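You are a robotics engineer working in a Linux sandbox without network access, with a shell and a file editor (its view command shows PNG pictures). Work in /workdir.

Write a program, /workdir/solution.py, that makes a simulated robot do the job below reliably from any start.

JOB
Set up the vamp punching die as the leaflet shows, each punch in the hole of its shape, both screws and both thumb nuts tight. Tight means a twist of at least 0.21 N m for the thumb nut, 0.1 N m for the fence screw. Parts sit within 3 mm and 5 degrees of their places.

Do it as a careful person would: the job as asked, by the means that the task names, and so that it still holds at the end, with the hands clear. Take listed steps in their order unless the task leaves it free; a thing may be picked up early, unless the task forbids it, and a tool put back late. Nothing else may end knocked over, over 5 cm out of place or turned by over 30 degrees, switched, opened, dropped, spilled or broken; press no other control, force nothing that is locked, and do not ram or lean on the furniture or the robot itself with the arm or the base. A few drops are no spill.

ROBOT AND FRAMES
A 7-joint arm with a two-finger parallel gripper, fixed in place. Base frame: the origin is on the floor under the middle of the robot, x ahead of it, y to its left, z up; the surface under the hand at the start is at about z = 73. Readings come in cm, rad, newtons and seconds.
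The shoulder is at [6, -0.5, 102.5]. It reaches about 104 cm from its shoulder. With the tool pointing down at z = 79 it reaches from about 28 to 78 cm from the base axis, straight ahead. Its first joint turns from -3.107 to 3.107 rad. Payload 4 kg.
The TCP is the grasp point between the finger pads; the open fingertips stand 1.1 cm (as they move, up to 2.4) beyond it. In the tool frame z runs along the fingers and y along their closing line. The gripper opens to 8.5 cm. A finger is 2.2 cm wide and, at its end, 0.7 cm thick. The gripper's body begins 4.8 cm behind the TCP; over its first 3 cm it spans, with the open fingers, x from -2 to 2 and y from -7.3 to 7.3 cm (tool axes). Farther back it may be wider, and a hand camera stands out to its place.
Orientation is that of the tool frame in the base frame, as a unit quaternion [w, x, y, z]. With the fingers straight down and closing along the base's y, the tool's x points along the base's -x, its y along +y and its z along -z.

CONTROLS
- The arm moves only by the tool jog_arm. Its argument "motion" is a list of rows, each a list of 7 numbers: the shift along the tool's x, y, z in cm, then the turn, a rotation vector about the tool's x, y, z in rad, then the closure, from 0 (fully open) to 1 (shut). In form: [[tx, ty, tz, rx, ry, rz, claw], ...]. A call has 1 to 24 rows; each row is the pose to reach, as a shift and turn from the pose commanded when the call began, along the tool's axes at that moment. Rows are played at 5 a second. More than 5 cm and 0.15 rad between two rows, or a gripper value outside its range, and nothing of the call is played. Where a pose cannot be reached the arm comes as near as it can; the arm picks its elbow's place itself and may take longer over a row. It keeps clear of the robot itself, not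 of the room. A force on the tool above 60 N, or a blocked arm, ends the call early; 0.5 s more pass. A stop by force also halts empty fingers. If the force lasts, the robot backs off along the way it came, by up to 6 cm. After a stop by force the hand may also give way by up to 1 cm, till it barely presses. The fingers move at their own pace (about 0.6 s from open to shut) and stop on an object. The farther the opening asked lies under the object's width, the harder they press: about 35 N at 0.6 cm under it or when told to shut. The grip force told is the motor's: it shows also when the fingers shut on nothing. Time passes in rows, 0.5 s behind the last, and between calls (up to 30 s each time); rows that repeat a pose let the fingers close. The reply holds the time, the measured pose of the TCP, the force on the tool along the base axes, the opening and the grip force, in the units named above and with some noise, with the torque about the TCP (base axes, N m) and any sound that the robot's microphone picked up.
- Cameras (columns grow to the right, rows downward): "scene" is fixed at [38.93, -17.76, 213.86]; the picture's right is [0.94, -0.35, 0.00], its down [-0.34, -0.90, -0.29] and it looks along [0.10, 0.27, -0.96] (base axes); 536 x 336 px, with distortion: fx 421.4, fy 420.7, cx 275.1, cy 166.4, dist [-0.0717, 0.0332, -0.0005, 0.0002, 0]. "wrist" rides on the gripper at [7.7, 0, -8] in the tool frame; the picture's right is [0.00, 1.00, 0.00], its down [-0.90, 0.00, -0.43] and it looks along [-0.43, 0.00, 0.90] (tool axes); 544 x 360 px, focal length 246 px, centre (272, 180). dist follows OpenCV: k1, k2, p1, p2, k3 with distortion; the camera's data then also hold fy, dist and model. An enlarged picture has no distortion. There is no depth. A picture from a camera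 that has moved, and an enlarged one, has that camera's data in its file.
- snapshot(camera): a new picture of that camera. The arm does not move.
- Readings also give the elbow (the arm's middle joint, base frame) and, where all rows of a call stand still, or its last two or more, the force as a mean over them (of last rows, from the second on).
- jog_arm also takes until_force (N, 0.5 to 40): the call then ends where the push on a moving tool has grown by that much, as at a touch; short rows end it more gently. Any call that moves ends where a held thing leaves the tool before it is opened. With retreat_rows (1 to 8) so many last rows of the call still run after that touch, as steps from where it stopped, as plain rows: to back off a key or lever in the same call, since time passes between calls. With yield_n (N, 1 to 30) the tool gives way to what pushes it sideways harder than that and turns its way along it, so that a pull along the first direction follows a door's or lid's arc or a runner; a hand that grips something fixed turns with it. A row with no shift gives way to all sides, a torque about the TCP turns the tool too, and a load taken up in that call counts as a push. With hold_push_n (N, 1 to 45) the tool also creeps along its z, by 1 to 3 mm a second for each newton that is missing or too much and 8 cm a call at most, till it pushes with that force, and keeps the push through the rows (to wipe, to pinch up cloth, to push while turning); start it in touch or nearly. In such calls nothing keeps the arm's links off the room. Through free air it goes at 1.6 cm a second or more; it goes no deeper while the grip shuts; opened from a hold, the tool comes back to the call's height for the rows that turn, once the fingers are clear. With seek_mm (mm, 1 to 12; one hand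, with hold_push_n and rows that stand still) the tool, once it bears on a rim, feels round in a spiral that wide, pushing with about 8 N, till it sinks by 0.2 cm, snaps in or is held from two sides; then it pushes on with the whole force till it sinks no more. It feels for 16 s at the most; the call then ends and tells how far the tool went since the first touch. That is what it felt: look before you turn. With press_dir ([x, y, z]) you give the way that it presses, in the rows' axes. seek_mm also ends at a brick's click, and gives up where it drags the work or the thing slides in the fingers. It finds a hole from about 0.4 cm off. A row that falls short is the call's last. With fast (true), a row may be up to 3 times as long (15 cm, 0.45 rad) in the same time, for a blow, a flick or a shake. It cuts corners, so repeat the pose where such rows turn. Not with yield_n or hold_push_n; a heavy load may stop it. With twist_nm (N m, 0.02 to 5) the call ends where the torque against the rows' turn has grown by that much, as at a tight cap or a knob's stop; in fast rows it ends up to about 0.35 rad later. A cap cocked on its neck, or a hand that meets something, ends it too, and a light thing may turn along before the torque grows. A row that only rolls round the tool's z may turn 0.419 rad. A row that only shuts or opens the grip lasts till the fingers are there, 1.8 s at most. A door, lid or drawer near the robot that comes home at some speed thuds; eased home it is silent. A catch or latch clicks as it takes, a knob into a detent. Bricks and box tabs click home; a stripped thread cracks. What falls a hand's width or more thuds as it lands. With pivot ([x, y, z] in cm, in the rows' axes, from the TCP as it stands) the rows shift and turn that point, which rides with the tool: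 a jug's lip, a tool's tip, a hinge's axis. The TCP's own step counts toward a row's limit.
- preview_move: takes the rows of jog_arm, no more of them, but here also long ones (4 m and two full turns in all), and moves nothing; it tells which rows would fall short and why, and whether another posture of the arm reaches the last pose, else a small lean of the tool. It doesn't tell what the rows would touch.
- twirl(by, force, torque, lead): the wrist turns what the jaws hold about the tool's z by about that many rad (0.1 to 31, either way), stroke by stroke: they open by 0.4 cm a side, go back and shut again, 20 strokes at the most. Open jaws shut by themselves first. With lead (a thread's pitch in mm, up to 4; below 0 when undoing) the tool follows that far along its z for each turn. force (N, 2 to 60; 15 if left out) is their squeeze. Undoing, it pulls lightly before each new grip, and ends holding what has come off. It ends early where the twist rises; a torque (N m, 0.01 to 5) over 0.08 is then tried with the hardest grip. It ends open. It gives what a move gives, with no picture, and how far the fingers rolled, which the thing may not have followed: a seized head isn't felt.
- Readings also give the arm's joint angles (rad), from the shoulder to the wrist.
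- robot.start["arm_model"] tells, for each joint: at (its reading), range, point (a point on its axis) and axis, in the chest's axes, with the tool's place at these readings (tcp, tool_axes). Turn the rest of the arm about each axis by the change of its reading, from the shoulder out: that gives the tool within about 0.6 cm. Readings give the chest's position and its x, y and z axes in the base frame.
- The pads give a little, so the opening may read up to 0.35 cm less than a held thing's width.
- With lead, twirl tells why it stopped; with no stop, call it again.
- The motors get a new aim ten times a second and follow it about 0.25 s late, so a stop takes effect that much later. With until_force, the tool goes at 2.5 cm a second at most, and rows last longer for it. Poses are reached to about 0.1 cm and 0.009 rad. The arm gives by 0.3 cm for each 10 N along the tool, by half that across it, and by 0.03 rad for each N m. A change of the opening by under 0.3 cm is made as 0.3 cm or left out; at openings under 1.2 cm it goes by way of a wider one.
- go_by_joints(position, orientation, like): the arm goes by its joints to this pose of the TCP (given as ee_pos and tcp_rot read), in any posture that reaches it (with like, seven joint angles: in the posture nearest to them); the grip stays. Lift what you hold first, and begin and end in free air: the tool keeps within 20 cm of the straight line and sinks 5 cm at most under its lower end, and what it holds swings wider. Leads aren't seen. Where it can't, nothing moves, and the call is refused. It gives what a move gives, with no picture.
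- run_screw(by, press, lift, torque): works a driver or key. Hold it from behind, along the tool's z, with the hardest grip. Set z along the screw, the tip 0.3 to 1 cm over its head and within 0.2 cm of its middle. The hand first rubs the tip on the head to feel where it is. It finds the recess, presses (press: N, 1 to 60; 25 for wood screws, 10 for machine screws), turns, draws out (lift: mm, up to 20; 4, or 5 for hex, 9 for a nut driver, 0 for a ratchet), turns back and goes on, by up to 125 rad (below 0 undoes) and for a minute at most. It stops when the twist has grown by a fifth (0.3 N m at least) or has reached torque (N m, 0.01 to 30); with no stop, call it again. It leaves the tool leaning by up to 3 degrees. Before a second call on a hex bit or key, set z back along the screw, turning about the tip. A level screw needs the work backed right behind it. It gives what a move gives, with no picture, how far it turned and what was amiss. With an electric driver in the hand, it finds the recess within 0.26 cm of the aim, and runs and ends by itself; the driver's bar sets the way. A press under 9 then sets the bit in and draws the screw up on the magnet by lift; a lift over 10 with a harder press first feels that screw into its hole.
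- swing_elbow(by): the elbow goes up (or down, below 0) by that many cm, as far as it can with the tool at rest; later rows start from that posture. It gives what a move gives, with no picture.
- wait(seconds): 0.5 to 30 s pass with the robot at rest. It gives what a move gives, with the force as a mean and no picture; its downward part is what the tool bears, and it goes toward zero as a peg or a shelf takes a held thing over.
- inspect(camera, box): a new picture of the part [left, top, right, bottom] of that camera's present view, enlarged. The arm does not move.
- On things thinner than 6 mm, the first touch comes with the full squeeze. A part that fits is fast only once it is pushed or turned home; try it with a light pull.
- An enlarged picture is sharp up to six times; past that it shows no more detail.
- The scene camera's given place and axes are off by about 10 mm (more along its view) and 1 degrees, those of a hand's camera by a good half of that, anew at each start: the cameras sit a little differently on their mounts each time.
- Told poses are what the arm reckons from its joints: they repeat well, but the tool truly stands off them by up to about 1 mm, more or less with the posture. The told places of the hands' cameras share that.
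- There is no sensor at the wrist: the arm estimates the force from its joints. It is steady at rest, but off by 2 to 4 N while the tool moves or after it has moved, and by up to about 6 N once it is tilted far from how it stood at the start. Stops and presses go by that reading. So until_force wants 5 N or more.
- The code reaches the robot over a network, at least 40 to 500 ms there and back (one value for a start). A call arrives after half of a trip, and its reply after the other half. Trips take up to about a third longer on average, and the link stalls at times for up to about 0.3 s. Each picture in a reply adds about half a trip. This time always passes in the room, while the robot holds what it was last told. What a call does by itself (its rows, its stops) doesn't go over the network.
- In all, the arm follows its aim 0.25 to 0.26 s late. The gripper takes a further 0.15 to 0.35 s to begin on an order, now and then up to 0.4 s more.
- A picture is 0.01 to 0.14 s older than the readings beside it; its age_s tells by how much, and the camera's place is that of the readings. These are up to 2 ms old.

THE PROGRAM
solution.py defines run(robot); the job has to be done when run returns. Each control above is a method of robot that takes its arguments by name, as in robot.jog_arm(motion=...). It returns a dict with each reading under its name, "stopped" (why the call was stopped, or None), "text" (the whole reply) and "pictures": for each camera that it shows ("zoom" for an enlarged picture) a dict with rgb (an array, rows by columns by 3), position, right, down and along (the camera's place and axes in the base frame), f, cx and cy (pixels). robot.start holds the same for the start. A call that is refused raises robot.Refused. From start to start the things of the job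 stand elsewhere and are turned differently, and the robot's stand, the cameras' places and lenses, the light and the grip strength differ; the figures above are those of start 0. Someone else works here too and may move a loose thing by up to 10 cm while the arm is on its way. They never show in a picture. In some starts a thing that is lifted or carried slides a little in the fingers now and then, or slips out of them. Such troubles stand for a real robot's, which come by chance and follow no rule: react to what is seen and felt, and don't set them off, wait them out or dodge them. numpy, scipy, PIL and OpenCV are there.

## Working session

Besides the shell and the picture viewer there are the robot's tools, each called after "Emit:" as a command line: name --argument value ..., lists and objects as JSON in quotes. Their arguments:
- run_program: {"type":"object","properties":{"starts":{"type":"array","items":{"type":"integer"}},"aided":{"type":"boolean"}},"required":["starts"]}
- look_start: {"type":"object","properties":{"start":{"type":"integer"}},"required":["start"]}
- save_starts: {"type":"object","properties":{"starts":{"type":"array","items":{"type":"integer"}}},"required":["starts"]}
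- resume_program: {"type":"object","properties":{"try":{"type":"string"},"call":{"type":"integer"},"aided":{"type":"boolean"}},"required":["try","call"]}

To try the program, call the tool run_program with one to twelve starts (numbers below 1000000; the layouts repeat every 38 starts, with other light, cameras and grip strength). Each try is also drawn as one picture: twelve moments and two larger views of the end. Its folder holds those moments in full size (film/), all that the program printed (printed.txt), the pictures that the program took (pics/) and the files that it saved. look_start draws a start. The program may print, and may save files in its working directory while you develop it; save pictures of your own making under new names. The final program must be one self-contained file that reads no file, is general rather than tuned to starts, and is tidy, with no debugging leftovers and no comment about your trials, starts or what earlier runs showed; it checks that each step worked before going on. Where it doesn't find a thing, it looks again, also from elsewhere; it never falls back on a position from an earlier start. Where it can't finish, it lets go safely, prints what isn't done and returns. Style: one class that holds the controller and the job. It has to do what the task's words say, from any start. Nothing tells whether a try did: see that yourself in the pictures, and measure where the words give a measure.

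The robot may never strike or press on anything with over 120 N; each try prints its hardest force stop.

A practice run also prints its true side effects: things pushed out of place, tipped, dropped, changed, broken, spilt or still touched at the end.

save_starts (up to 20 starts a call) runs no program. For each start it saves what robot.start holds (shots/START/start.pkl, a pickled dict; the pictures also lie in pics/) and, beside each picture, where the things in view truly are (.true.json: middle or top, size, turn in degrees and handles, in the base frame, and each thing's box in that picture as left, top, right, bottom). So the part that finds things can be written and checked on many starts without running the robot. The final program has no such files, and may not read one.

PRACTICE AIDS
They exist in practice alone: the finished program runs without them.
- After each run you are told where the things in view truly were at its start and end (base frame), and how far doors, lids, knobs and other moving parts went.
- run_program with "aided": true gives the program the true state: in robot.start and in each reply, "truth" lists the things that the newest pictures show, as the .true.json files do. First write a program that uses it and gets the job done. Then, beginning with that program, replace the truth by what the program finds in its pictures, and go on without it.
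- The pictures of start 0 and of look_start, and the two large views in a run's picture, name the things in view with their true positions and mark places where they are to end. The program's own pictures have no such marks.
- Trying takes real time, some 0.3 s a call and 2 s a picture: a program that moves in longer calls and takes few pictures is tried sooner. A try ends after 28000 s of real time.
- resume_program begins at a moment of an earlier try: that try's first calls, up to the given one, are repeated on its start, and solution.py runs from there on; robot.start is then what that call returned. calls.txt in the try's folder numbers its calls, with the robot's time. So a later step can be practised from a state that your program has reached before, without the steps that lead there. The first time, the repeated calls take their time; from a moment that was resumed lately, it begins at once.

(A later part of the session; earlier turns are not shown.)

```bash
cd /workdir && sed -n 330,724p src/e_class.py
```

```text
        fence = self.steps[0]
        if self.is_seated(fence) and not any(step.firm for step in self.steps):
            support, place = track(amid(views, self.bodies(fence.thing)), FENCE, fence.thing.place)
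            self.relocate(fence.thing, place)
            fence.thing.seated = support > FENCE.sure and self.sits(fence.thing, fence, 0.4)
            self.note('fence', round(support, 2), self.where(fence.thing.place), fence.thing.seated)

    def survey(self):
        """Looks over the whole board from three sides, each time from other places, and finds what is on it."""
        columns = (-28, 0, 28) if self.surveys % 3 < 2 else (-42, -14, 14, 42)
        way = (-1) ** self.surveys
        self.surveys += 1
        views = []
        for column, (forward, sideways), row in product(columns, ((14, -19), (-15, 0), (14, 19)), (7, -15.5)):
            tile = self.board @ pose((column, row, 1))
            lean = tile[:3, :3] @ deg([way * forward + 0.6 * (row + 5), sideways - 0.4 * column, 0])
            self.travel(self.viewpoint(tile[:3, 3], yaw_of(tile[:, 1]), 37, lean))
            views.append(self.photo(carry(tile, np.c_[diamond(1) * (24, 17.5), np.zeros(4)]), 0.4))
        if self.surveys > 1:
            views += [view for turn in (45, 135) for view in self.look_at_die(turn)[0]]
            self.follow_die(views)
        self.find_things(views)

    def sockets(self, sort):
        """The holes and seats in which a part of this sort may stand without being known to."""
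        holes = [thing.place @ hole for thing in self.things for other, hole in thing.sort.sockets if other is sort]
        return holes + [self.base.place @ step.seat for step in self.steps
                        if step.sort is sort and step.tries and not self.is_seated(step)]

    def find_things(self, views):
        """Finds anew all that is not yet seated."""
        self.things = [thing for thing in self.things if thing.seated]
        area, extent = self.board @ pose((-54, -27, 0)), (108, 46)
        edges_at = lru_cache(lambda height: plan_edges(views, area @ pose(Z * height), extent, 0.3))
        for sort in FLAT_SORTS + SMALL_SORTS:
            count = sort.count - sum(thing.sort is sort for thing in self.things)
            if not count:
                continue
            seen = amid(views, self.bodies() + [self.backdrop] + [(FLOOR, self.board)] * (sort is SCREW))
            if sort.colour:
                fits = find_small(seen, sort, count, area, extent, self.footing())
            else:
                fits = find_flat(seen, edges_at, sort, self.footing())
            fits = distinct(sort, fits + [find_seated(seen, sort, socket) for socket in self.sockets(sort)])
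            self.note('found', sort.name, np.array([support for support, _ in fits]))
            spare = 2 * (sum(support > sort.sure for support, _ in fits) < count)
            for support, place in fits[:count + spare]:
                gaps = [norm(carry(thing.place, thing.sort.body.middle) - carry(place, sort.body.middle))
                        for thing in self.things]
                if support > 0.75 * sort.sure and min(gaps) > 0.9:
                    trusted = count > 0 and support > sort.sure
                    self.things.append(Record(sort=sort, place=place, seated=False, trusted=trusted))
                    count -= 1
        self.outdated = False
        self.chart()

    def examine(self, thing):
        """Looks closely at a thing from two sides, or from four, and corrects its place. Forgets it if it is gone."""
        sort, views = thing.sort, []
        self.chart()
        for turn in (0, 90):
            middle, points = carry(thing.place, sort.body.middle), carry(thing.place, sort.body.points)
            on_die = carry(inv(self.base.place), middle)
            if (abs(on_die[:2]) < (11, 6)).all():
                wide, close = self.look_at_die(turn, on_die[2], points)
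                self.follow_die(wide)
            else:
                close, = self.look_round(middle, 20 if sort.colour else 25, turn, [points])
            views += close
            seen, ground = amid(views, self.bodies(thing)), self.footing(thing)
            support, place = locate(seen, sort, thing.place, ground)
            self.note('examine', sort.name, round(support, 2), self.where(place), 'was', self.where(thing.place))
            if support > sort.sure + 0.03 * (not turn):
                thing.place, thing.trusted = settled(seen, sort, place, ground), True
                return
            if support < 0.4 * sort.sure:
                break
        self.forget(thing)
        raise Setback(f'the {sort.name} is not where it was')

    def forget(self, thing):
        """Gives up a place at which a thing is not; if it surely was there, all loose things have to be found anew."""
        self.things = [other for other in self.things if other is not thing]
        self.outdated |= thing.trusted
        thing.seated = False

    # ------------------------------------------------------------ handling

    def grasp(self, thing, grip):
        """Takes hold of a thing, after a last look from right above."""
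        sort = thing.sort
        tool = tool_for(grip, sort, thing.place, self.room)
        self.claw = 1 - max(grip.opening, 4) / FULL_OPENING
        self.travel(raised(tool, 4.5))
        views = amid([self.photo(carry(thing.place, sort.body.points), 1.2)], self.bodies(thing))
        support, place = refine(views, sort.body, thing.place, (0.1, 0.1, 0, 0, 0, 0.03), (0.15, 0.1, 0.08))
        self.note('last look', round(support, 2), (place - thing.place)[:3, 3], 'tool', self.where(tool), self.joints)
        if support < 0.6 * sort.sure:
            raise Setback(f'the {sort.name} has moved')
        tool = place @ inv(thing.place) @ tool
        self.set_opening(grip.opening)
        short = self.lower(tool, 0.8, 7)
        if short > 0.35:
            raise Setback(f'the fingers meet something over the {sort.name}')
        if self.goal is not tool:
            self.move([nudged(self.goal, Z * 0.12)])
        missed = (inv(self.here) @ tool)[:3, 3] * (1, 0, 1)
        self.set_opening(0)
        self.note('gripped', round(short, 2), self.opening, round(grip.width, 2), missed)
        if not -0.4 - sort.give < self.opening - grip.width < 0.3:
            self.set_opening(grip.opening)
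            self.withdraw()
            raise Setback(f'the fingers did not close on the {sort.name}')
        self.held = Record(thing=thing, grip=grip, pose=nudged(inv(grip.pose), missed), origin=thing.place,
                           down=-tool[2, :3], least=max(0.3, self.opening - 0.6))

    def has_slid(self):
        """Looks how the part sits in the fingers now. Returns whether that has changed."""
        held, expected = self.held, self.held.pose
        view = changed(self.photo(carry(self.here @ expected, held.thing.sort.body.points), 1.3), eye=self.mount)
        pinch = Z * (tip_reach(held.grip.width) - 0.75)
        held.pose = find_in_hand(view, held.thing.sort, expected, pinch, [held.down, -self.here[2, :3]])
        self.note('in hand', (held.pose - expected)[:3, 3], turn_of(held.pose @ inv(expected)), self.opening)
        return held.pose is not expected

    def put(self, place, seating):
        """Brings the held part to the place, feeling for the way in if that is its seat, and lets it go."""
        held, sort = self.held, self.held.thing.sort
        tool = tool_for(held.grip, sort, place, self.room)
        if tool is None:
            raise Setback(f'there is no room to put the {sort.name} down')
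        place = tool @ inv(held.grip.pose)
        self.travel(raised(place @ inv(held.pose), 3))
        if self.has_slid():
            if seating and hand_costs(place @ inv(held.pose), held.grip, self.room, 0.2)[0] == np.inf:
                raise Setback(f'the {sort.name} has slid in the fingers')
            self.travel(raised(place @ inv(held.pose), 3))
        tool = place @ inv(held.pose)
        way_in = sunk(self.room.roomy, carry(place, sort.body.points))
        short = self.lower(tool, way_in + 0.6, 12 if seating else 6)
        self.note('put', round(short, 2), self.where(tool), self.joints)
        if seating and short > 0.4:
            self.press([self.goal] * 3, 10, seek_mm=5)
            self.note('sought', (self.here - tool)[:3, 3])
            if self.here[2, 3] - tool[2, 3] > 0.4:
                raise Setback(f'the {sort.name} does not go into its seat')
        held.thing.place = nudged(place, -Z * sort.drop * seating)
        self.release()

    def release(self):
        self.set_opening(self.held.grip.opening)
        self.held = None
        self.withdraw()

    def set_aside(self):
        """Puts what the hand holds down on a free spot."""
        held, sort = self.held, self.held.thing.sort
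        self.withdraw()
        places = [stop.place for stop in resting_places(sort, held.origin, self.room.wide)] + [held.origin]
        reachable = (place for place in places if tool_for(held.grip, sort, place, self.room) is not None)
        self.put(next(reachable, held.origin), False)

    def shift(self, thing, seat):
        """Takes a thing to its seat, or else to where it can be gripped better. Returns whether it could."""
        self.chart(but=thing)
        for gap in (0.35, 0.17):
            grip, place = choose_grip(thing.sort, thing.place, seat, self.room, gap)
            if grip:
                self.note('plan', thing.sort.name, grip.costs, grip.width, gap, 'seat' if place is seat else self.where(place))
                self.grasp(thing, grip)
                self.withdraw()
                self.put(place, place is seat)
                return True
        return False

    def slide_fence(self, thing, seat):
        """Slides the fence to its seat if it lies by it, as screws may stand in it. Returns whether it could."""
        start, end = way_home(thing.place, seat)
        if norm((start - end)[:2, 3]) > 1.5 or abs(start - end)[2, 3] > 0.35 or start[2, 2] < np.cos(deg(10)):
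            return False
        self.chart(but=thing)
        grip = cheapest(narrowed(grips(FENCE, 0.35), FENCE, thing.place, self.room))
        if not grip:
            return False
        self.grasp(thing, grip)
        first, (start, end) = self.goal, way_home(self.goal @ self.held.pose, seat)
        way = [place @ inv(start) @ first for place in line(start, end, 0.15)]
        stopped = self.play(way + way[-1:] * 2, until_force=15)
        self.note('slid', stopped, (end - start)[:3, 3] @ self.base.place[:3, :3], turn_of(end @ inv(start)))
        self.relocate(thing, self.goal @ inv(first) @ thing.place)
        self.release()
        return True

    def drag(self, thing):
        """Presses the shut fingers on a part and draws it to where there is room for them. Returns whether it could."""
        tool, shift = choose_drag(thing.sort, thing.place, self.room)
        if tool is None:
            return False
        self.note('drag', self.where(tool), shift @ self.board[:3, :3])
        self.claw = 1
        self.travel(raised(tool, 3))
        self.lower(nudged(tool, -0.4 * Z), 1.2, 5)
        self.press([self.goal] * 3 + line(self.goal, nudged(self.goal, shift), 0.25), 8)
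        self.withdraw()
        thing.place = nudged(thing.place, shift)
        return True

    def clear_neighbour(self, thing):
        """Takes the nearest loose part away from a thing. Returns whether it could."""
        def distance(other):
            ends = [carry(one.place, one.sort.body.points[::4]) for one in (thing, other)]
            return norm(ends[0][:, None] - ends[1], axis=2).min()

        loose = [other for other in self.things if not other.seated and other.sort.name in PART_NAMES]
        for other in sorted(loose, key=distance):
            if other is not thing and distance(other) < 6:
                self.note('neighbour', other.sort.name)
                self.examine(other)
                if self.shift(other, None):
                    self.examine(other)
                    return True
        return False

    def recover(self):
        """Frees the hand after a setback and looks whether the die has been pushed."""
        if self.held:
            self.set_aside()
        if not self.outdated:
            self.chart()
            self.follow_die(self.look_at_die(0)[0])

    # ------------------------------------------------------------ the leaflet's steps

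    @staticmethod
    def is_seated(step):
        return bool(step.thing and step.thing.seated)

    def open_steps(self):
        """The steps that are not done, the next one first. Of a pair of screws or nuts the higher one is turned."""
        def order(step):
            return PART_NAMES.index(step.sort.name), -step.thing.place[2, 3] if self.is_seated(step) else -np.inf

        return sorted((step for step in self.steps if not self.is_seated(step) or step.sort.thread and not step.tight),
                      key=order)

    def seat(self, step):
        """Where the step's part has to go: on the base, or for a screw into the fence's hole."""
        seat = self.base.place @ step.seat
        if step.sort is SCREW:
            holes = carry(self.steps[0].thing.place, [X * 4.5, X * -4.5]) - seat[:3, 3]
            seat = nudged(seat, min(holes, key=norm) * (1, 1, 0))
        return seat

    @staticmethod
    def leeway(step):
        """By how many times its play a part may seem to be off: more when it is seen so again and again."""
        return min(1 + 0.1 * step.tries, 1.8)

    def sits(self, thing, step, extra=0.0):
        """Whether the thing is in the step's seat, or screwed down from there."""
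        seat, leeway = self.seat(step), self.leeway(step) + extra
        if step.sort.thread:
            seat = nudged(seat, Z * min(0, thing.place[2, 3] - seat[2, 3]))
        gap, angle = likeness(step.sort, thing.place, seat)
        return gap < leeway * step.sort.play[0] and angle < leeway * deg(step.sort.play[1])

    def candidate(self, step):
        """The loose thing to go on with; the board is surveyed if none is known."""
        def loose():
            return [thing for thing in self.things if thing.sort is step.sort and not thing.seated]

        if self.outdated or not loose():
            self.survey()
        if not loose():
            step.tries += 2
            raise Setback(f'no {step.sort.name} is to be found')
        return min(loose(), key=lambda thing: (not thing.trusted, norm((thing.place - self.seat(step))[:3, 3])))

    def install(self, step):
        """Brings a part one move nearer to the step's seat, or sees that it is there."""
        sort, thing = step.sort, self.candidate(step)
        self.examine(thing)
        seat = self.seat(step)
        if self.sits(thing, step):
            step.thing, thing.seated = thing, True
            self.note('SEATED', sort.name, self.where(thing.place))
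            if not (sort is FENCE or sort.thread):
                thing.place = seat
        elif not (sort is FENCE and self.slide_fence(thing, seat) or self.shift(thing, nudged(seat, Z * sort.drop))
                  or self.drag(thing) or self.clear_neighbour(thing)):
            raise Setback(f'the {sort.name} cannot be gripped')

    def tighten(self, step):
        """Turns a screw or nut on for a while, or sees that it is tight: down, and firm against the torque."""
        thing, thread = step.thing, step.sort.thread
        self.examine(thing)
        thing.seated = self.sits(thing, step)
        home = self.base.place @ step.seat @ pose(-Z * thread.length)
        left = (thing.place - home)[2, 3]
        step.firm = step.tight = step.firm and thing.seated and left < 0.22 * self.leeway(step)
        step.heights = (step.heights[-2:] + [left]) * bool(thing.seated)
        if thing.seated and not step.tight and self.is_seated(self.steps[0]):
            opening = self.straddle(thing, home)
            if len(step.heights) == 3 and step.heights[0] - left < 0.12:
                step.heights = []
                self.start_thread(thing, home)
            else:
                step.firm = self.turn_down(thing, home) > thread.tight * (1.35 if step.tries < 10 else 1.1)
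            self.set_opening(opening)
            self.withdraw()

    def straddle(self, thing, home):
        """Brings the fingers down round the head of a screw or nut, on the thread's axis. Returns their opening."""
        sort, width = thing.sort, np.ptp(thing.sort.outline[:, 0])
        self.chart(but=thing)
        left, yaw = (thing.place - home)[2, 3], bearing(home[:3, 3])
        aside = (carry(thing.place, Z * sort.grip[0]) - home[:3, 3]) * (1, 1, 0)
        if norm(aside) > 0.1:
            # The fingers close along the way the head is off, which sets it straight.
            yaw += wrap(2 * (yaw_of(aside) - yaw) + np.pi) / 2
        # The fingertips reach past the head's lower edge, or as far as what is under it lets them.
        height = sort.grip[0] + np.clip(left - 0.3, -0.1, 0.3) + tip_reach(width)
        tool, opening = pose(carry(home, Z * height)) @ hand(yaw), width + 0.8 + 2 * norm(aside)
        self.claw = 1 - opening / FULL_OPENING
        self.travel(raised(tool, 3))
        short = self.lower(tool, 0.8, 7)
        if short > 0.35:
            raise Setback(f'the fingers meet something over the {sort.name}')
        self.move([nudged(tool, Z * (max(short, 0) + 0.03))])
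        return opening

    def start_thread(self, thing, home):
        """Pulls lightly at a screw or nut that does not go on; if it comes off, sets it on its thread anew."""
        first = self.here
        above = nudged(self.goal, Z * (thing.sort.thread.length + 0.4 - (thing.place - home)[2, 3]))
        self.set_opening(0)
        if not self.play(line(self.goal, above, 0.1) + [above] * 2, until_force=8):
            self.lower(nudged(above, -0.5 * Z), 0.5, 6)
        self.note('pulled', (self.here - first)[2, 3], self.opening)
        thing.place = nudged(thing.place, Z * (self.here - first)[2, 3])

    def turn_down(self, thing, home):
        """Twirls a screw or nut toward its home with the fingers. Returns the torque that it took."""
        thread, width = thing.sort.thread, np.ptp(thing.sort.outline[:, 0])
        headroom = -sunk(self.room.ground, carry(self.here, hand_points(width, width + 0.8)[0]))
        lead = thread.lead * np.clip(headroom / 0.3, 0.1, 1)
        reply = self.read(self.robot.twirl(by=20, force=15, lead=float(lead), torque=thread.torque))
        self.goal, stopped = self.here, reply['stopped'] or ''
        self.note('twirl', reply['stopped'], reply['fingers rolled'], 'left', round((thing.place - home)[2, 3], 2), 'lead', round(lead, 2))
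        advance = 0.1 * thread.lead * reply['fingers rolled'] / (2 * np.pi)
        thing.place = nudged(home, Z * max(0, (thing.place - home)[2, 3] - advance))
        if 'torque asked' in stopped:
            return thread.torque
        return max(map(float, re.findall(r'at about (\d*\.?\d+) N m', stopped)), default=0)

    def assemble(self):
        """Does the leaflet's steps in their order, trying again after each setback."""
        trouble = None
        while self.open_steps():
            step = self.open_steps()[0]
            step.tries += 1
            if step.tries > (22 if step.sort.thread else 15):
                raise Setback(trouble or f'the {step.sort.name} does not get into its place')
            try:
                if trouble:
                    self.recover()
                step, trouble = self.open_steps()[0], None
                (self.tighten if self.is_seated(step) else self.install)(step)
            except self.troubles as setback:
                trouble = str(setback)
                self.note('SETBACK', trouble, '' if isinstance(setback, Setback) else __import__('traceback').format_exc())

    def let_go(self):
        """Puts down what the hand may still hold and takes the hand up, clear of everything."""
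        with suppress(*self.troubles):
            if self.held:
                self.set_aside()
        with suppress(*self.troubles):
            if self.held:
                self.lower(nudged(self.goal, Z * (self.board[2, 3] + 2 - self.goal[2, 3])), 3, 6)
                self.release()
            self.travel(raised(self.goal, 6))

    def work(self):
        try:
            self.find_die()
            with suppress(*self.troubles):
                self.find_leaflet()
            self.assemble()
            print('The die is set up; both screws and both thumb nuts are tight.')
        except self.troubles as setback:
            print(f'Stopped, as {setback}. Not done:', ', '.join(
                f'tightening a {step.sort.name}' if self.is_seated(step) else f'fitting a {step.sort.name}'
                for step in self.open_steps()))
        self.let_go()
```

```bash
cd /workdir && cat src/c_1parts.py src/c_search.py
```

```text
# ---------------------------------------------------------------- the die's parts

def kind(name, *prisms, count=1, turns=0, flips=False, colour=None, lying=90, sure=0.38, drop=0.0, give=0.0,
         play=None, thread=None):
    """A sort of thing, best held by its first prism. It looks the same after 1/turns of a turn (0: any turn).

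    Small parts have a colour and lie at an angle (degrees) when they fall over. From a support of sure on, a match
    in the pictures is trusted. A part is let go by drop over its seat, and a grip squashes it by give. It counts as
    seated within its play (cm, degrees). A thread has a lead (mm), a length to go and the torque to reach.
    """
    body = shape(*prisms, spacing=0.14 if colour else 0.3, colour=colour, painted=len(prisms) if thread else 1)
    outline, bottom, top = prisms[0][:3]
    balance = np.average([corners.mean(0) for corners in body.corners], axis=0,
                         weights=[cv2.contourArea(np.float32(prism[0])) * (prism[2] - prism[1]) for prism in prisms])
    return Record(name=name, body=body, bulk=body, count=count, turns=turns, flips=flips, colour=colour, drop=drop,
                  give=give, thread=thread, sure=sure, lying=deg(lying), prisms=prisms, outline=outline,
                  grip=(bottom, top), balance=balance, play=play or (0.3, 4.5 if colour else 1.5),
                  spot=body.middle if colour == 'grey' else Z * (bottom + top) / 2, sockets=[])


def both(outline, x, y=0):
    return [outline + (-x, y), outline + (x, y)]


def punch(name, shank, head, count, turns, colour, drop=0.6):
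    return kind(name, (head, 2.3, 3.7), (shank, 0.25, 2.3), (shank * 0.6, 0, 0.25),
                count=count, turns=turns, colour=colour, drop=drop)


POST_HOLES = both(disc(1.1), 8.4)
BASE = kind('base', (oblong(20.4, 10, rounding=0.58), 0, 1.6, *both(disc(0.58), 4.5, -3.7)),
            *[(post, 1.6, 6.6) for post in both(disc(1), 8.4, 1.5)],
            *[(thread, 6.6, 8.55) for thread in both(disc(0.8), 8.4, 1.5)],
            *[(dowel, 1.6, 2.3) for dowel in both(disc(0.5), 5.9, 1.5)], turns=1, sure=0.11)
FENCE = kind('fence', (oblong(12.4, 1.8, rounding=0.2), 0, 1, *both(disc(0.68), 4.5)), turns=2, play=(0.1, 0.8))
PAD = kind('pad', (oblong(13.8, 4.6, rounding=0.4), 0, 1, *both(disc(0.7), 5.9)), turns=2)
GUIDE = kind('guide plate', (oblong(19.8, 5.6, rounding=0.5), 0, 1, *POST_HOLES, *both(disc(0.9), 4.6, 1.3),
                             *both(diamond(0.8), 1.5, 1.3), *both(oblong(1.3, 0.6), 3.1, -1.3), disc(1.2, 0, -1.3)),
             turns=1)
STRIKE = kind('strike plate', (oblong(19.8, 4.4, rounding=0.5), 0, 0.8, *POST_HOLES), (disc(2.6), 0.8, 2.4), turns=2)
SCREW = kind('screw', (disc(1.1), 1.77, 2.1), (disc(0.56), 0.1, 1.77), (disc(0.35), 0, 0.1),
             (disc(0.85), 2.1, 2.22, disc(0.58)), count=2, colour='grey', lying=82, drop=0.5, play=(0.5, 21),
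             thread=Record(lead=1, length=0.57, tight=0.1, torque=0.17))
SPRING = kind('spring', (disc(2.4), 0, 2.4, disc(1.1)), count=2, flips=True, colour='red', drop=0.1, give=0.5)
BUSH = kind('bush', (disc(1.9), 0, 1.4, disc(1.1)), count=2, flips=True, colour='bronze', drop=0.1)
NUT = kind('thumb nut', (disc(3), 0.5, 1.6, disc(0.8)), (disc(1.8), 0, 0.5),
           count=2, colour='black', drop=-0.1, play=(0.3, 8), thread=Record(lead=1.25, length=0.72, tight=0.21, torque=0.32))
BOSS = shape(NUT.prisms[1], spacing=0.14)
LARGE = punch('large punch', disc(1.1), disc(1.7), 1, 0, 'red')
SLOT = punch('slot punch', oblong(1.2, 0.5), oblong(1.7, 1.2), 2, 2, 'blue', drop=1)
DIAMOND = punch('diamond punch', oblong(0.7, 0.7), oblong(1.2, 1.2), 2, 4, 'green')
ROUND = punch('round punch', disc(0.8), disc(1.4), 2, 0, 'gold')
RACK = kind('rack', (oblong(18.4, 8.4, rounding=0.4), 0, 1.2, disc(0.9, -4.8, 2.5), diamond(0.8, 0, 2.5),
                     oblong(1.3, 0.6, 4.8, 2.5), oblong(1.3, 0.6, -7.2, -2.5), disc(1.2, -2.4, -2.5),
                     disc(0.9, 2.4, -2.5), diamond(0.8, 7.2, -2.5)), turns=1)
BLOCK = kind('screw block', (oblong(8, 2.65, rounding=0.3), 0, 1.2, *both(disc(0.6), 2.2)), turns=2)
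DRIVER = kind('screwdriver', (oblong(10.4, 3.1, -4.45, rounding=1.1), 1.1, 1.5), (oblong(10, 0.6, 5.75), 1.1, 1.5),
              turns=1, sure=0.25)
DRIVER.bulk = shape((oblong(11.2, 3.7, -4.45), 0, 3.4), (oblong(10.5, 1, 5.75), 0, 2), spacing=99)
LETTERING = shape((oblong(6.4, 1, 0, -1.8), 1.55, 1.6), spacing=99, colour='grey')
BOARD = shape((oblong(88.8, 38.8, 0, -4), -0.9, 0), (oblong(88.8, 1.5, 0, 14.65), 0, 1.2), spacing=1)
FLOOR = shape((oblong(130, 9, 0, -29.7), -1, -0.9), spacing=99)
LEAFLET = shape((oblong(41.8, 30.4, 0, 15.2), -0.1, 0), spacing=1)
STAND = shape((oblong(43, 32, 0, 15.2), -3, 0.5), spacing=99)
BACKDROP = shape(*[(oblong(90, 20, 0, 28 + 2.3 * step), 0, 4 + 4 * step) for step in range(7)], spacing=99)
FLAT_SORTS = GUIDE, RACK, STRIKE, PAD, FENCE, BLOCK, DRIVER
SMALL_SORTS = SPRING, LARGE, SLOT, DIAMOND, ROUND, BUSH, NUT, SCREW


def pair(sort, x, y, z, angle=0):
    return [(sort, pose((side * x, y, z), Z * angle)) for side in (-1, 1)]


LEAFLET_STEPS = [
    (FENCE, pose((0, -3.7, 1.6))), *pair(SCREW, 4.5, -3.7, 1.43), (PAD, pose((0, 1.5, 1.6))),
    *pair(SPRING, 8.4, 1.5, 1.6), (GUIDE, pose((0, 1.5, 4))), *pair(DIAMOND, 1.5, 2.8, 2.7, np.pi / 4),
    *pair(SLOT, 3.1, 0.2, 2.7), (LARGE, pose((0, 0.2, 2.7))), *pair(ROUND, 4.6, 2.8, 2.7),
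    *pair(BUSH, 8.4, 1.5, 5), (STRIKE, pose((0, 1.5, 6.4))), *pair(NUT, 8.4, 1.5, 7.92)]
FENCE.sockets, BLOCK.sockets = pair(SCREW, 4.5, 0, -0.17), pair(SCREW, 2.2, 0, 0.57)
RACK.sockets = [(sort, pose((x, y, 0), Z * np.pi / 4 * (sort is DIAMOND))) for sort, x, y in (
    (ROUND, -4.8, 2.5), (DIAMOND, 0, 2.5), (SLOT, 4.8, 2.5),
    (SLOT, -7.2, -2.5), (LARGE, -2.4, -2.5), (ROUND, 2.4, -2.5), (DIAMOND, 7.2, -2.5))]
PART_NAMES = [sort.name for sort, _ in LEAFLET_STEPS]


# ---------------------------------------------------------------- heights

CELL = 0.1


def relief(middle, bodies):
    """A map of how high the bodies (body, place) stand over each cell round the middle, a point on the board."""
    corner, heights = middle[:2] - 55, np.full((1100, 1100), middle[2] - 0.9, np.float32)
    for body, place in bodies:
        for corners, planes in zip(body.corners, body.hulls):
            cells = (carry(place, corners)[:, :2] - corner) / CELL
            window = tuple(slice(*np.clip((low, high + 2), 0, len(heights)).astype(int))
                           for low, high in zip(cells.min(0), cells.max(0)))
            x, y = (axis * CELL + start for axis, start in zip(np.ogrid[window], corner))
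            top, bottom = np.inf, -np.inf
            for a, b, c, d in planes @ inv(place):
                level = -(a * x + b * y + d) / (c if abs(c) > 1e-4 else 1e-4)
                top, bottom = (np.minimum(top, level), bottom) if c >= -1e-4 else (top, np.maximum(bottom, level))
            heights[window] = np.maximum(heights[window], np.where(top >= bottom, top, 0))
    return Record(corner=corner, heights=heights, level=middle[2])


def widened(ground, margin):
    """The map with everything on it grown sideways by the margin, or shrunk if that is below zero."""
    size = 2 * round(abs(margin) / CELL) + 1
    grow = cv2.dilate if margin > 0 else cv2.erode
    return changed(ground, heights=grow(ground.heights, cv2.getStructuringElement(cv2.MORPH_ELLIPSE, (size, size))))


def height_at(ground, points):
    cells = ((points[..., :2] - ground.corner) / CELL + 0.5).astype(int).clip(0, len(ground.heights) - 1)
    return ground.heights[cells[..., 0], cells[..., 1]]


def sunk(ground, points):
    """How far the deepest of the points lies under the map's surface."""
    return (height_at(ground, points) - points[..., 2]).max(-1)


# ---------------------------------------------------------------- recognising parts

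def attitudes(sort, tilts):
    """Ways that a part may be turned, with its axis at these angles from upright."""
    result = []
    for tilt in tilts:
        steps = 32 if np.sin(tilt) < 0.1 else 4 if np.sin(tilt) > 0.98 else 16
        spins = circle_of(steps)[:steps // sort.turns] if sort.turns else [0]
        result += [pose(turn=Z * heading) @ pose(turn=Y * tilt) @ pose(turn=Z * spin)
                   for heading in circle_of(max(1, round(24 * np.sin(tilt)))) for spin in spins]
    return result


def unrest(sort, place, ground):
    """How far (cm) a thing at this place is from resting on the ground: afloat, sunk in or off its balance."""
    points = carry(place, sort.body.points)
    depth = sunk(ground, points)
    beside = height_at(ground, points + 0.25 * np.array([X, Y, -X, -Y, 0 * Z])[:, None]).max(0)
    touching = np.float32(points[points[:, 2] + depth < beside + 0.2, :2])
    inside = cv2.pointPolygonTest(cv2.convexHull(touching), carry(place, sort.balance)[:2], True)
    return max(0, abs(depth) - 0.25) + max(0, -inside - 0.2)


def recognise(views, sort, spot, ground):
    """The support and the pose of a small part that rests on the ground near the spot."""
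    views = cut_outs(views, spot, 5)
    tilts = [0, 82, 90, 180]
    if np.ptp(height_at(ground, spot + grid_of(0.5, 2.5, 2.5, 0))) > 0.3:
        tilts += [20, 40, 60, 110]
    places = [pose(spot) @ turn @ pose(-sort.spot) for turn in attitudes(sort, deg(tilts))]
    shifts = np.tile(grid_of(0.16, 0.8, 0.8, 0), (len(places), 1, 1))
    for place, shift in zip(places, shifts):
        shift[:, 2] = sunk(ground, carry(place, sort.body.points[::3]) + shift[:, None])
    scores = slide(views, sort.body, places, shifts, 0.11)
    places = [nudged(place, shift[score.argmax()]) for place, shift, score in zip(places, shifts, scores)]
    scores = scores.max(1) - [0.3 * unrest(sort, place, ground) for place in places]
    fits = []
    for i in np.argsort(-scores)[:5]:
        support, place = refine(views, sort.body, places[i], (0.3, 0.3, 0.1, 0.1, 0.1, 0.2), (0.25, 0.18, 0.12, 0.08))
        fits.append((support * min(1, 0.2 + 0.4 * len(views)) - 0.25 * unrest(sort, place, ground), place))
    return best_of(fits)


def leads(views, sort, count, area, extent, ground):
    """Spots where small parts of a sort may be: first those beside the known things, then those on the flat ones."""
    search = area, extent, np.arange(-0.3, 11, 0.7), sort.colour, np.ptp(sort.outline[:, 0])
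    yield from spots(views, *search)[:count + 9]
    flat = [id(other.bulk) for other in (BASE, *FLAT_SORTS)]
    found = spots([changed(view, blockers=[pair for pair in view.blockers if id(pair[0]) not in flat])
                   for view in views], *search)
    low, high = height_at(ground, found), height_at(widened(ground, 1), found)
    yield from found[(high > ground.level + 0.3) & (found[:, 2] > low - 0.3) & (found[:, 2] < high + 3.5)][:12]


def find_small(views, sort, count, area, extent, ground):
    """Likely (support, pose) of small parts of a sort over an area; it goes on till count of them are clear."""
    found, width = [], np.ptp(sort.outline[:, 0])
    for spot in leads(views, sort, count, area, extent, ground):
        if all(support < sort.sure or norm((carry(place, sort.spot) - spot)[:2]) > width / 2 for support, place in found):
            found = distinct(sort, found + [recognise(views, sort, spot, ground)])
        if sum(support > sort.sure + 0.07 for support, _ in found) >= count:
            break
    return found


def distinct(sort, fits):
    """The fits, best first, less those that have their middle or their head where a better one has."""
    kept, marks = [], [sort.body.middle, sort.spot]
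    for support, place in sorted(fits, key=lambda fit: -fit[0]):
        if all((norm(carry(place, marks) - carry(other, marks), axis=1) > (1.25, 1)).all() for _, other in kept):
            kept.append((support, place))
    return kept


def find_flat(views, edges_at, sort, ground):
    """The support and the pose of a flat thing, given the edges at each height. It may lie askew on something."""
    fits = []
    for rise in (0, 0.7, 1.4, 2.2, 3.1, 4, 5, 6.2, 7.3, 8.4)[:1 if sort is DRIVER else None]:
        places = outline_matches(edges_at(1 + rise), sort)
        if not rise:
            places = [place for place in places if abs(sunk(ground, carry(place, [sort.balance * (1, 1, 0)]))) < 0.7]
        for place in places[:10 if sort.turns == 1 else 6]:
            seeing = [view for view in views if len(contour(view, sort.body, inv(view.eye) @ place)[0]) > 20]
            tilt = 0.1 * bool(rise)
            support, place = refine(seeing, sort.body, place, (0.5, 0.5, 0.3, tilt, tilt, 0.05),
                                    (0.6, 0.6, 0.4, 0.3, 0.2, 0.15) if rise else (0.4, 0.3, 0.15))
            depth = np.percentile(sunk(ground, carry(place, sort.body.points)[:, None]), 75)
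            fits.append((support - 0.5 * max(0, depth - 0.35), place))
        if fits and best_of(fits)[0] > sort.sure + 0.08:
            break
    return sorted(fits, key=lambda fit: -fit[0])[:1]


def stances(sort, place):
    """The place, and for a screw that stands in a hole there the ways in which it may lean."""
    angles = deg([6, 12, 17] if sort is SCREW and place[2, 2] > 0.9 else [])
    return [place] + [pose(place[:3, 3], (*lean, 0)) for angle in angles for lean in disc(2 * angle, corners=12)]


def find_seated(views, sort, seat):
    """The support and the pose of a part in a seat; a screw or nut may have gone down from there."""
    shifts = grid_of(0.12, 0.24, 0.24, 0.72 if sort.thread else 0.12)
    guess = best_pose(views, sort.body, stances(sort, seat), shifts[shifts[:, 2] < 0.3], 0.1)
    return best_of(refine(views, sort.body, place, (0.2, 0.2, 0.3, 0.05, 0.05, 0.05), (0.3, 0.2, 0.1))
                   for place in (seat, guess))


def find_base(views, area, extent):
    """Likely (support, pose) of the die's base, which stands somewhere on this area."""
    edges = plan_edges(views, area @ pose(Z * BASE.grip[1]), extent, 0.4)
    return [refine(views, BASE.body, place, (1, 1, 1, 0, 0, 0.05), (0.8, 0.6, 0.4, 0.3, 0.2))
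            for place in outline_matches(edges, BASE)[:14]]


def track(views, sort, place):
    """The support and the pose of a flat thing that may have been pushed a little over what it lies on."""
    turned = [nudged(place, turn=Z * angle) for angle in deg(np.arange(-6, 7, 1.5))]
    stayed, pushed = (refine(views, sort.body, guess, (0.3, 0.3, 0, 0, 0, 0.03), (0.25, 0.15, 0.1, 0.06))
                      for guess in (place, best_pose(views, sort.body, turned, grid_of(0.15, 1.5, 1.5, 0), 0.12)))
    return pushed if pushed[0] > stayed[0] + 0.02 else stayed


def locate(views, sort, place, ground):
    """The support and the pose of a thing that is seen closely, about at this place."""
    def fit(guess):
        return refine(views, sort.body, guess, (0.2, 0.2, 0.2, 0.1, 0.1, 0.1), (0.2, 0.12, 0.08, 0.08))

    shifts = grid_of(0.12, 0.6, 0.6, 0.6)
    nearby = best_pose(views, sort.body, stances(sort, place), shifts, 0.08, 0.15 * norm(shifts[:, :2], axis=1))
    fits = [fit(place), fit(nearby)]
    if not sort.colour and best_of(fits)[0] < sort.sure + 0.15:
        fits.append(fit(track(views, sort, place)[1]))
    if sort.colour and (best_of(fits)[0] < sort.sure + 0.1 or abs(place[2, 2]) < 0.95):
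        area = pose((*carry(place, sort.body.middle)[:2] - 4, ground.level))
        fits += find_small(views, sort, 1, area, (8, 8), ground)[:1]
    support, place = best_of(fits)
    if sort is NUT:
        # Seen from its flat side a nut fits well either way up: only the edge of its boss tells.
        fits = sorted([(support, place), fit(place @ pose(2 * sort.spot, X * np.pi))], key=lambda one: one[1][2, 2])
        upright = refine(views, BOSS, fits[0][1], (0.05, 0.05, 0.05, 0, 0, 0), (0.1, 0.08))[0] < 0.17
        support, place = fits[int(upright)] if abs(place[2, 2]) > 0.8 else best_of(fits)
    return support, place


def settled(views, sort, place, ground):
    """The pose put quite upright and down on the ground, if it is about so."""
    upward = place[:3, 2] * np.sign(place[2, 2])
    if upward[2] > np.cos(deg(9)) and np.ptp(sort.outline @ place[2, :2]) < 0.42:
        place = nudged(place @ pose(sort.body.middle), turn=turn_onto(upward, Z)) @ pose(-sort.body.middle)
    depth = sunk(ground, carry(place, sort.body.points))
    place = nudged(place, Z * depth * (abs(depth) < 0.33))
    return refine(views, sort.body, place, (0.1, 0.1, 0, 0, 0, 0.05), (0.1, 0.08))[1]


def find_in_hand(view, sort, expected, pinch, downs):
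    """The pose of a held part that may have slid down between the pads, or turned round the pinch.

    Its weight has pulled it along the directions downs. A slide along the line of sight cannot be told.
    """
    sight = unit(carry(expected, sort.spot) - view.eye[:3, 3])
    ways = [unit(down * (1, 0, 1)) for down in downs if norm(np.cross(unit(down * (1, 0, 1)), sight)) > 0.4]
    shifts = np.array([0 * Z] + [way * length for way in ways for length in np.arange(-0.15, 1.3, 0.05)])
    angles = np.zeros(1) if sort.colour else deg(np.arange(-12, 13))
    places = [pose(pinch, Y * angle) @ pose(-pinch) @ expected for angle in angles]
    scores = slide([view], sort.body, places, [shifts] * len(places), 0.07)
    scores -= 0.05 * norm(shifts, axis=1) + 0.1 * abs(angles[:, None])
    unmoved = scores[abs(angles) < deg(1.5)][:, norm(shifts, axis=1) < 0.22].max()
    angle, shift = np.unravel_index(scores.argmax(), scores.shape)
    return nudged(places[angle], shifts[shift]) if scores.max() > unmoved + 0.04 else expected
```

```bash
cd /workdir && cat src/d_plan.py; cat dev/lg.sh dev/cl.sh
```

```text
# ---------------------------------------------------------------- choosing grips

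def box_skin(x, y, z, step):
    points = np.array(list(product(*[np.linspace(*span, int(np.ptp(span) / step + 1.99)) for span in (x, y, z)])))
    return points[((points == points.min(0)) | (points == points.max(0))).any(1)]


@lru_cache
def hand_points(width, opening):
    """Points of the fingers, and of the rest of the hand, while it closes from the opening to the width."""
    tip, inner, outer = tip_reach(width), width / 2, opening / 2
    finger = np.r_[box_skin((-1.1, 1.1), (inner, outer + 0.7), (tip - 0.55, tip), 0.37),
                   box_skin((-1.1, 1.1), (inner, outer + 1.3), (tip - 2, tip - 0.55), 0.37),
                   box_skin((-1.1, 1.1), (inner, outer + 1.3), (tip - 3.5, tip - 2.4), 0.6)]
    rest = np.r_[box_skin((-1.4, 1.4), (inner + 0.5, outer + 3.4), (tip - 5, tip - 3.5), 1.1),
                 box_skin((-2, 2), (inner + 1, min(outer + 4.3, 7.3)), (tip - 6.5, tip - 5), 1.4),
                 box_skin((-2, 2), (0, 6.3 + opening / 8.5), (-8, -4.8), 1.5), box_skin((6.5, 9.7), (0, 1.4), (-11.4, -8.3), 1.6),
                 box_skin((4, 7.4), (0, 4.8), (-16.5, -13.5), 1.7), box_skin((-5.5, -3.1), (0, 2), (-12, -8), 2),
                 [(x, y, z) for x, y in disc(9.2, corners=12)[:7] for z in np.arange(-9.5, -36, -2.5)]]
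    return [np.r_[half, half * (1, -1, 1)] for half in (finger, rest)]


def holds(sort):
    """Ways to pinch a part: a frame with y along the closing line, the width, the length of touch along z, a cost."""
    result = []
    for number, (outline, bottom, top, *_) in enumerate(sort.prisms[:2 if sort.body.top > 2 and sort.colour else 1]):
        asides = [0, 2, -2, 4, -4] if not sort.colour else [0, 0.3, -0.3] if sort.turns and not number else [0]
        for angle, aside in product(circle_of(4)[:4 // (sort.turns or 4)], asides):
            frame = pose(turn=Z * angle) @ pose((aside, 0, (bottom + top) / 2))
            result.append((frame, np.ptp(outline @ frame[:2, 1]), top - bottom, number + 0.4 * abs(aside)))
    if sort.colour:
        result.append((pose(sort.body.middle, X * sort.lying), sort.body.top, 0.5, 2.2))
    return [hold for hold in result if hold[1] < 7]


def grips(sort, gap):
    """The hand's attitudes in a part's frame, each with the offsets that put the pads on the part and their costs."""
    result = []
    offsets = grid_of(0.125, 1.25, 0, 1.25)

    def within_pads(points):
        points = points + offsets[:, None] - 0.75 * Z
        return np.minimum(1.1 - abs(points[..., 0]), -points[..., 2])

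    for frame, width, length, cost in holds(sort):
        points = carry(inv(frame), sort.body.points)
        wider = points[abs(points[:, 1]) > width / 2 + 0.12]
        for tilt in circle_of(48) if sort.colour else deg([0, 7.5, -7.5, 15, -15]):
            turn = pose(turn=Y * (np.pi + tilt))
            touch = within_pads(np.outer(np.linspace(-0.45, 0.45, 10) * length, turn[2, :3]))
            firm = (touch / 0.35).clip(0, 1).mean(1) * length / min(length, 1.2)
            costs = cost + 2 * (1 - firm).clip(0) + 0.25 * abs(offsets[:, 0]) + 0.1 * abs(offsets[:, 2] + 0.4)
            costs[(firm < 0.4) | (within_pads(wider @ turn[:3, :3]) > -0.15).any(1)] = np.inf
            result += priced(Record(pose=frame @ turn @ pose(-Z * (tip_reach(width) - 0.75)), offsets=-offsets,
                                    width=width, opening=np.ptp(points[:, 1]) + 2 * gap), costs)
    return result


def priced(grip, costs):
    """A list with the grip at these costs, less the offsets that are ruled out; empty if all are."""
    keep = np.isfinite(costs)
    return [changed(grip, offsets=grip.offsets[keep], costs=costs[keep])] * bool(keep.any())


def axial(options):
    """The grips that hold a part from above and on its axis."""
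    return [kept for grip in options if grip.pose[2, 2] < -0.9999
            for kept in priced(grip, np.where(grip.offsets[:, 0] == 0, grip.costs, np.inf))]


def cheapest(options, works=bool):
    """The best of the grips that works, with its best offset alone; None if there is none."""
    for grip in sorted(options, key=lambda option: option.costs.min()):
        best = grip.costs.argmin()
        grip = changed(grip, pose=grip.pose @ pose(grip.offsets[best]), offsets=np.zeros((1, 3)), costs=grip.costs[[best]])
        if works(grip):
            return grip
    return None


def alike(sort, place):
    """The poses in which the part is just where it is at this place."""
    level = 0 if sort.turns else np.arctan2(place[2, 1], place[2, 0]) * (abs(place[2, 2]) < 0.9999)
    angles = circle_of(sort.turns or 16)
    if not sort.turns and abs(place[2, 2]) < 0.5:
        angles = np.r_[angles, deg([-8, 8, 172, 188])]
    spins = [place @ pose(turn=Z * (level + angle)) for angle in angles]
    return spins + [spin @ pose(Z * sort.body.top, Y * np.pi) for spin in spins if sort.flips]


def likeness(sort, place, wanted):
    """How far (cm, rad) the part at this place is from the wanted one."""
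    gap = norm(carry(place, sort.body.middle) - carry(wanted, sort.body.middle))
    angle = min(norm(turn_of(inv(wanted) @ same)) if sort.turns else angle_between(same[:3, 2], wanted[:3, 2])
                for same in alike(sort, place))
    return gap, angle


def way_home(place, seat):
    """Of the fence's holes, the one that is nearest to where it belongs: its pose now and in the seat."""
    return min(((place @ hole, same @ hole) for same in alike(FENCE, seat) for hole in (pose(X * 4.5), pose(X * -4.5))),
               key=lambda ends: norm((ends[0] - ends[1])[:3, 3]))


def surroundings(ground):
    """The map of heights with the margins that the fingers need and like, and those for the hand."""
    return Record(ground=ground, tight=widened(ground, 0.1), roomy=widened(ground, 0.4), wide=widened(ground, 0.7),
                  near=widened(widened(ground, 1.3), 1.3))


def hand_costs(tool, grip, room, slack=0.0):
    """What it costs to bring the hand down to each of the grip's offsets from this pose; infinite where it can't."""
    tilt, roll = np.arccos(min(1, -tool[2, 2] * 0.999999)), abs(tool[2, 1])
    cost = 0.5 * tilt ** 2 + 6 * roll ** 2 if tilt < deg(64) and roll < 0.4 else np.inf
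    if cost < np.inf:
        middle = tool @ pose(grip.offsets.mean(0))
        cost += strain(middle) + 0.5 * strain(nudged(middle, Z * 7))
    if cost == np.inf:
        return np.full(len(grip.offsets), np.inf)
    shifts = (grip.offsets @ tool[:3, :3].T)[:, None]

    def depth(layer, points):
        points = carry(tool, points)
        points = points[height_at(room.near, points + shifts.mean(0)) > points[:, 2] + shifts[..., 2].min() - 1]
        return sunk(layer, points + shifts) if len(points) else np.full(len(shifts), -1)

    fingertips, rest = hand_points(grip.width, grip.opening)
    blocked = (depth(room.tight, fingertips) > slack - 0.07) | (depth(room.wide, rest) > slack - 0.4)
    return np.where(blocked, np.inf, cost + 2 * (depth(room.roomy, fingertips) + 0.22).clip(0, 0.5))


def narrowed(options, sort, place, room):
    """The grips with which the part can be taken from this place or put there, with the cost of that added."""
    poses = alike(sort, place)
    return [kept for grip in options for kept in
            priced(grip, grip.costs + np.min([hand_costs(same @ grip.pose, grip, room) for same in poses], axis=0))]


def tool_for(grip, sort, place, room, slack=0.01):
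    """The best pose of the tool while this one grip has the part at the place; None if there is none."""
    cost, tool = min(((hand_costs(same @ grip.pose, grip, room, slack)[0], same @ grip.pose)
                      for same in alike(sort, place)), key=lambda option: option[0])
    return tool if cost < np.inf else None


def clearance(ground):
    """A map of how far the bare board reaches round each cell."""
    bare = np.uint8(abs(ground.heights - ground.level) < 0.05)
    return changed(ground, heights=cv2.distanceTransform(bare, cv2.DIST_L2, 5) * CELL)


def free_spots(ground):
    """Points on the bare board with room round them, in easy reach; the best first."""
    room = clearance(ground).heights[::5, ::5]
    points = np.indices(room.shape).reshape(2, -1).T * 5 * CELL + ground.corner
    room = room.ravel()
    merit = np.where(room > 2.5, room.clip(0, 7) - 0.15 * abs(norm(points - SHOULDER[:2], axis=1) - 56), -np.inf)
    result = []
    while len(result) < 6 and merit.max() > -np.inf:
        result.append(np.r_[points[merit.argmax()], ground.level])
        merit[norm(points - result[-1][:2], axis=1) < 6] = -np.inf
    return result


def resting_places(sort, origin, ground):
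    """Stops on free spots for a part that comes from the origin, each with its place, its way to rest and a cost."""
    ways = []
    if sort.colour:
        ways += [(heading, sort.lying, 0.3 * sort.flips) for heading in (0, 180, -25, -155, 25, 155, 90, -90)]
    if sort is not SCREW and sort is not SLOT:
        ways += [(heading, 0, 1.5 * (sort.body.top > 3)) for heading in (0, 90, 45, -45)[:4 if sort.turns else 1]]
    if origin[2, 2] < -0.9 and not sort.flips:
        ways.append((0, np.pi, 0.5))
    stops = []
    for (rank, spot), (heading, tilt, cost) in product(enumerate(free_spots(ground)), ways):
        place = pose(spot, Z * (bearing(spot) + deg(heading))) @ pose(turn=X * tilt) @ pose(-sort.body.middle)
        points = carry(place, sort.body.points)
        if height_at(ground, points).max() < ground.level + 0.05:
            stops.append(Record(place=nudged(place, Z * (ground.level - points[:, 2].min())), way=(heading, tilt),
                                cost=cost + 0.08 * rank + 0.01 * norm(spot - origin[:3, 3])))
    return sorted(stops, key=lambda stop: stop.cost)


def leading_on(stops, sort, onward, room):
    """The stops from which one of the onward grips can take the part, with the cost of that added; the best first."""
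    pairs = ((stop, cheapest(narrowed(onward, sort, stop.place, room))) for stop in stops)
    return sorted((changed(stop, cost=stop.cost + grip.costs[0]) for stop, grip in pairs if grip),
                  key=lambda stop: stop.cost)


def leading_to(stops, sort, options, room):
    """The grips that can put the part down at one of the stops, with the cost of the whole way on."""
    best_stops = {stop.way: stop for stop in reversed(stops)}.values()
    found = [changed(grip, costs=grip.costs + stop.cost)
             for stop in best_stops for grip in narrowed(options, sort, stop.place, room)]
    return list({grip.pose.tobytes(): grip for grip in sorted(found, key=lambda grip: -grip.costs.min())}.values())


def choose_grip(sort, place, seat, room, gap):
    """A grip on the part, and where to take it with that: to its seat, or to a stop that leads to a better grip.

    Without a seat the part only has to go to a free spot. Returns two None if it cannot be gripped.
    """
    def plans_for(choices, target, cost):
        grip = cheapest(narrowed(choices, sort, target, room),
                        lambda grip: all(tool_for(grip, sort, end, room) is not None for end in (place, target)))
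        return [(cost + grip.costs[0], grip, target)] if grip else []

    options = grips(sort, gap)
    picks, onward, plans = narrowed(options, sort, place, room), options, []
    if picks and seat is not None:
        onward = narrowed(axial(options) if sort is NUT else options, sort, seat, room)
        plans = plans_for(axial(picks) if sort is NUT else picks, seat, 0)
    if picks and not (plans and plans[0][0] < 2.5):
        stops = resting_places(sort, place, room.wide)
        for _ in range(3):
            useful = leading_on(stops, sort, onward, room)
            plans += islice((plan for stop in useful for plan in plans_for(picks, stop.place, stop.cost)), 6)
            if plans:
                break
            onward = leading_to(useful, sort, options, room)
    return min(plans, key=lambda plan: plan[0], default=(0, None, None))[1:]


def ways_out(sort, place, room):
    """Shifts over the board that give the fingers room beside a part that is hemmed in; the best first."""
    points, space, solid = carry(place, sort.body.points), clearance(room.ground), widened(room.ground, -0.2)
    pinches = np.array([carry(place @ frame, [(x, side * (width / 2 + 0.6), 0) for x in (-0.7, 0, 0.7) for side in (-1, 1)])
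                        for frame, width, *_ in holds(sort) if abs((place @ frame)[2, 1]) < 0.4 or not sort.turns])
    options = []
    for shift in grid_of(0.5, 4, 4, 0):
        swept = points + np.outer(np.linspace(0, 1, 8), shift)[:, None]
        if norm(shift) > 0.9 and sunk(solid, swept).max() < max(0.15, sunk(solid, points) + 0.01):
            free = height_at(space, pinches + shift).min(1).max()
            options.append((min(free, 2) + 0.5 * min(height_at(space, points + shift).min(), 1) - 0.15 * norm(shift), shift))
    return [shift for _, shift in sorted(options, key=lambda option: -option[0])[:12]]


def choose_drag(sort, place, room):
    """The pose of the shut fingers on a part that is hemmed in, and the shift that draws it clear; or two None."""
    if sort.body.top > 2 and abs(place[2, 2]) > 0.7:
        return None, None
    top = np.r_[carry(place, sort.spot)[:2], carry(place, sort.body.corners[0])[:, 2].max()]
    tips, aside, pinches = hand_points(0, 0)[0], grid_of(0.2, 0.6, 0.6, 0), grips(sort, 0.25)
    for shift in ways_out(sort, place, room):
        options = []
        for yaw, lean in product(circle_of(24), deg([0, 12, 25])):
            tool = pose(turn=outward(top, -90) * lean) @ hand(yaw)
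            turned = carry(tool, tips)
            tool[:3, 3] = top - turned[turned[:, 2] < turned[:, 2].min() + 0.05].mean(0)
            fist = Record(width=0, opening=0, offsets=aside @ tool[:3, :3])
            costs = sum(hand_costs(nudged(tool, share * shift), fist, room) for share in (0, 0.5, 1))
            costs = costs + 3 * norm(aside, axis=1) + 4 * lean
            options.append((-costs.min(), nudged(tool, aside[costs.argmin()])))
        merit, tool = best_of(options)
        if merit > -np.inf and narrowed(pinches, sort, nudged(place, shift), room):
            return tool, shift
    return None, None
#!/bin/sh
# usage: lg.sh run_start from to  -> log lines with call numbers in range
sed -E 's/ +(v[0-9]+)/ \1/g; s/; the commanded pose is now the measured one//' runs/$1/log.txt | awk -v a=$2 -v b=$3 '{ if (match($0,/\[[0-9]+ t/)) {n=substr($0,RSTART+1,RLENGTH-3)+0}; if (n>=a && n<=b) print }' | sed -E 's/( v[0-9]+){8,}( v[0-9]+)/ ..\2/; s/ r[0-9]+ c[0-9]+//' | cut -c1-${4:-220}
#!/bin/sh
# usage: cl.sh run_start from to  -> calls
awk -v a=$2 -v b=$3 '$1>=a && $1<=b' runs/$1/calls.log | sed -E 's/tcp_rot[^|]*\| //; s/joint angles.*chest axes[^|]*//; s/; the commanded pose is now the measured one//' | cut -c1-${4:-330}
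```

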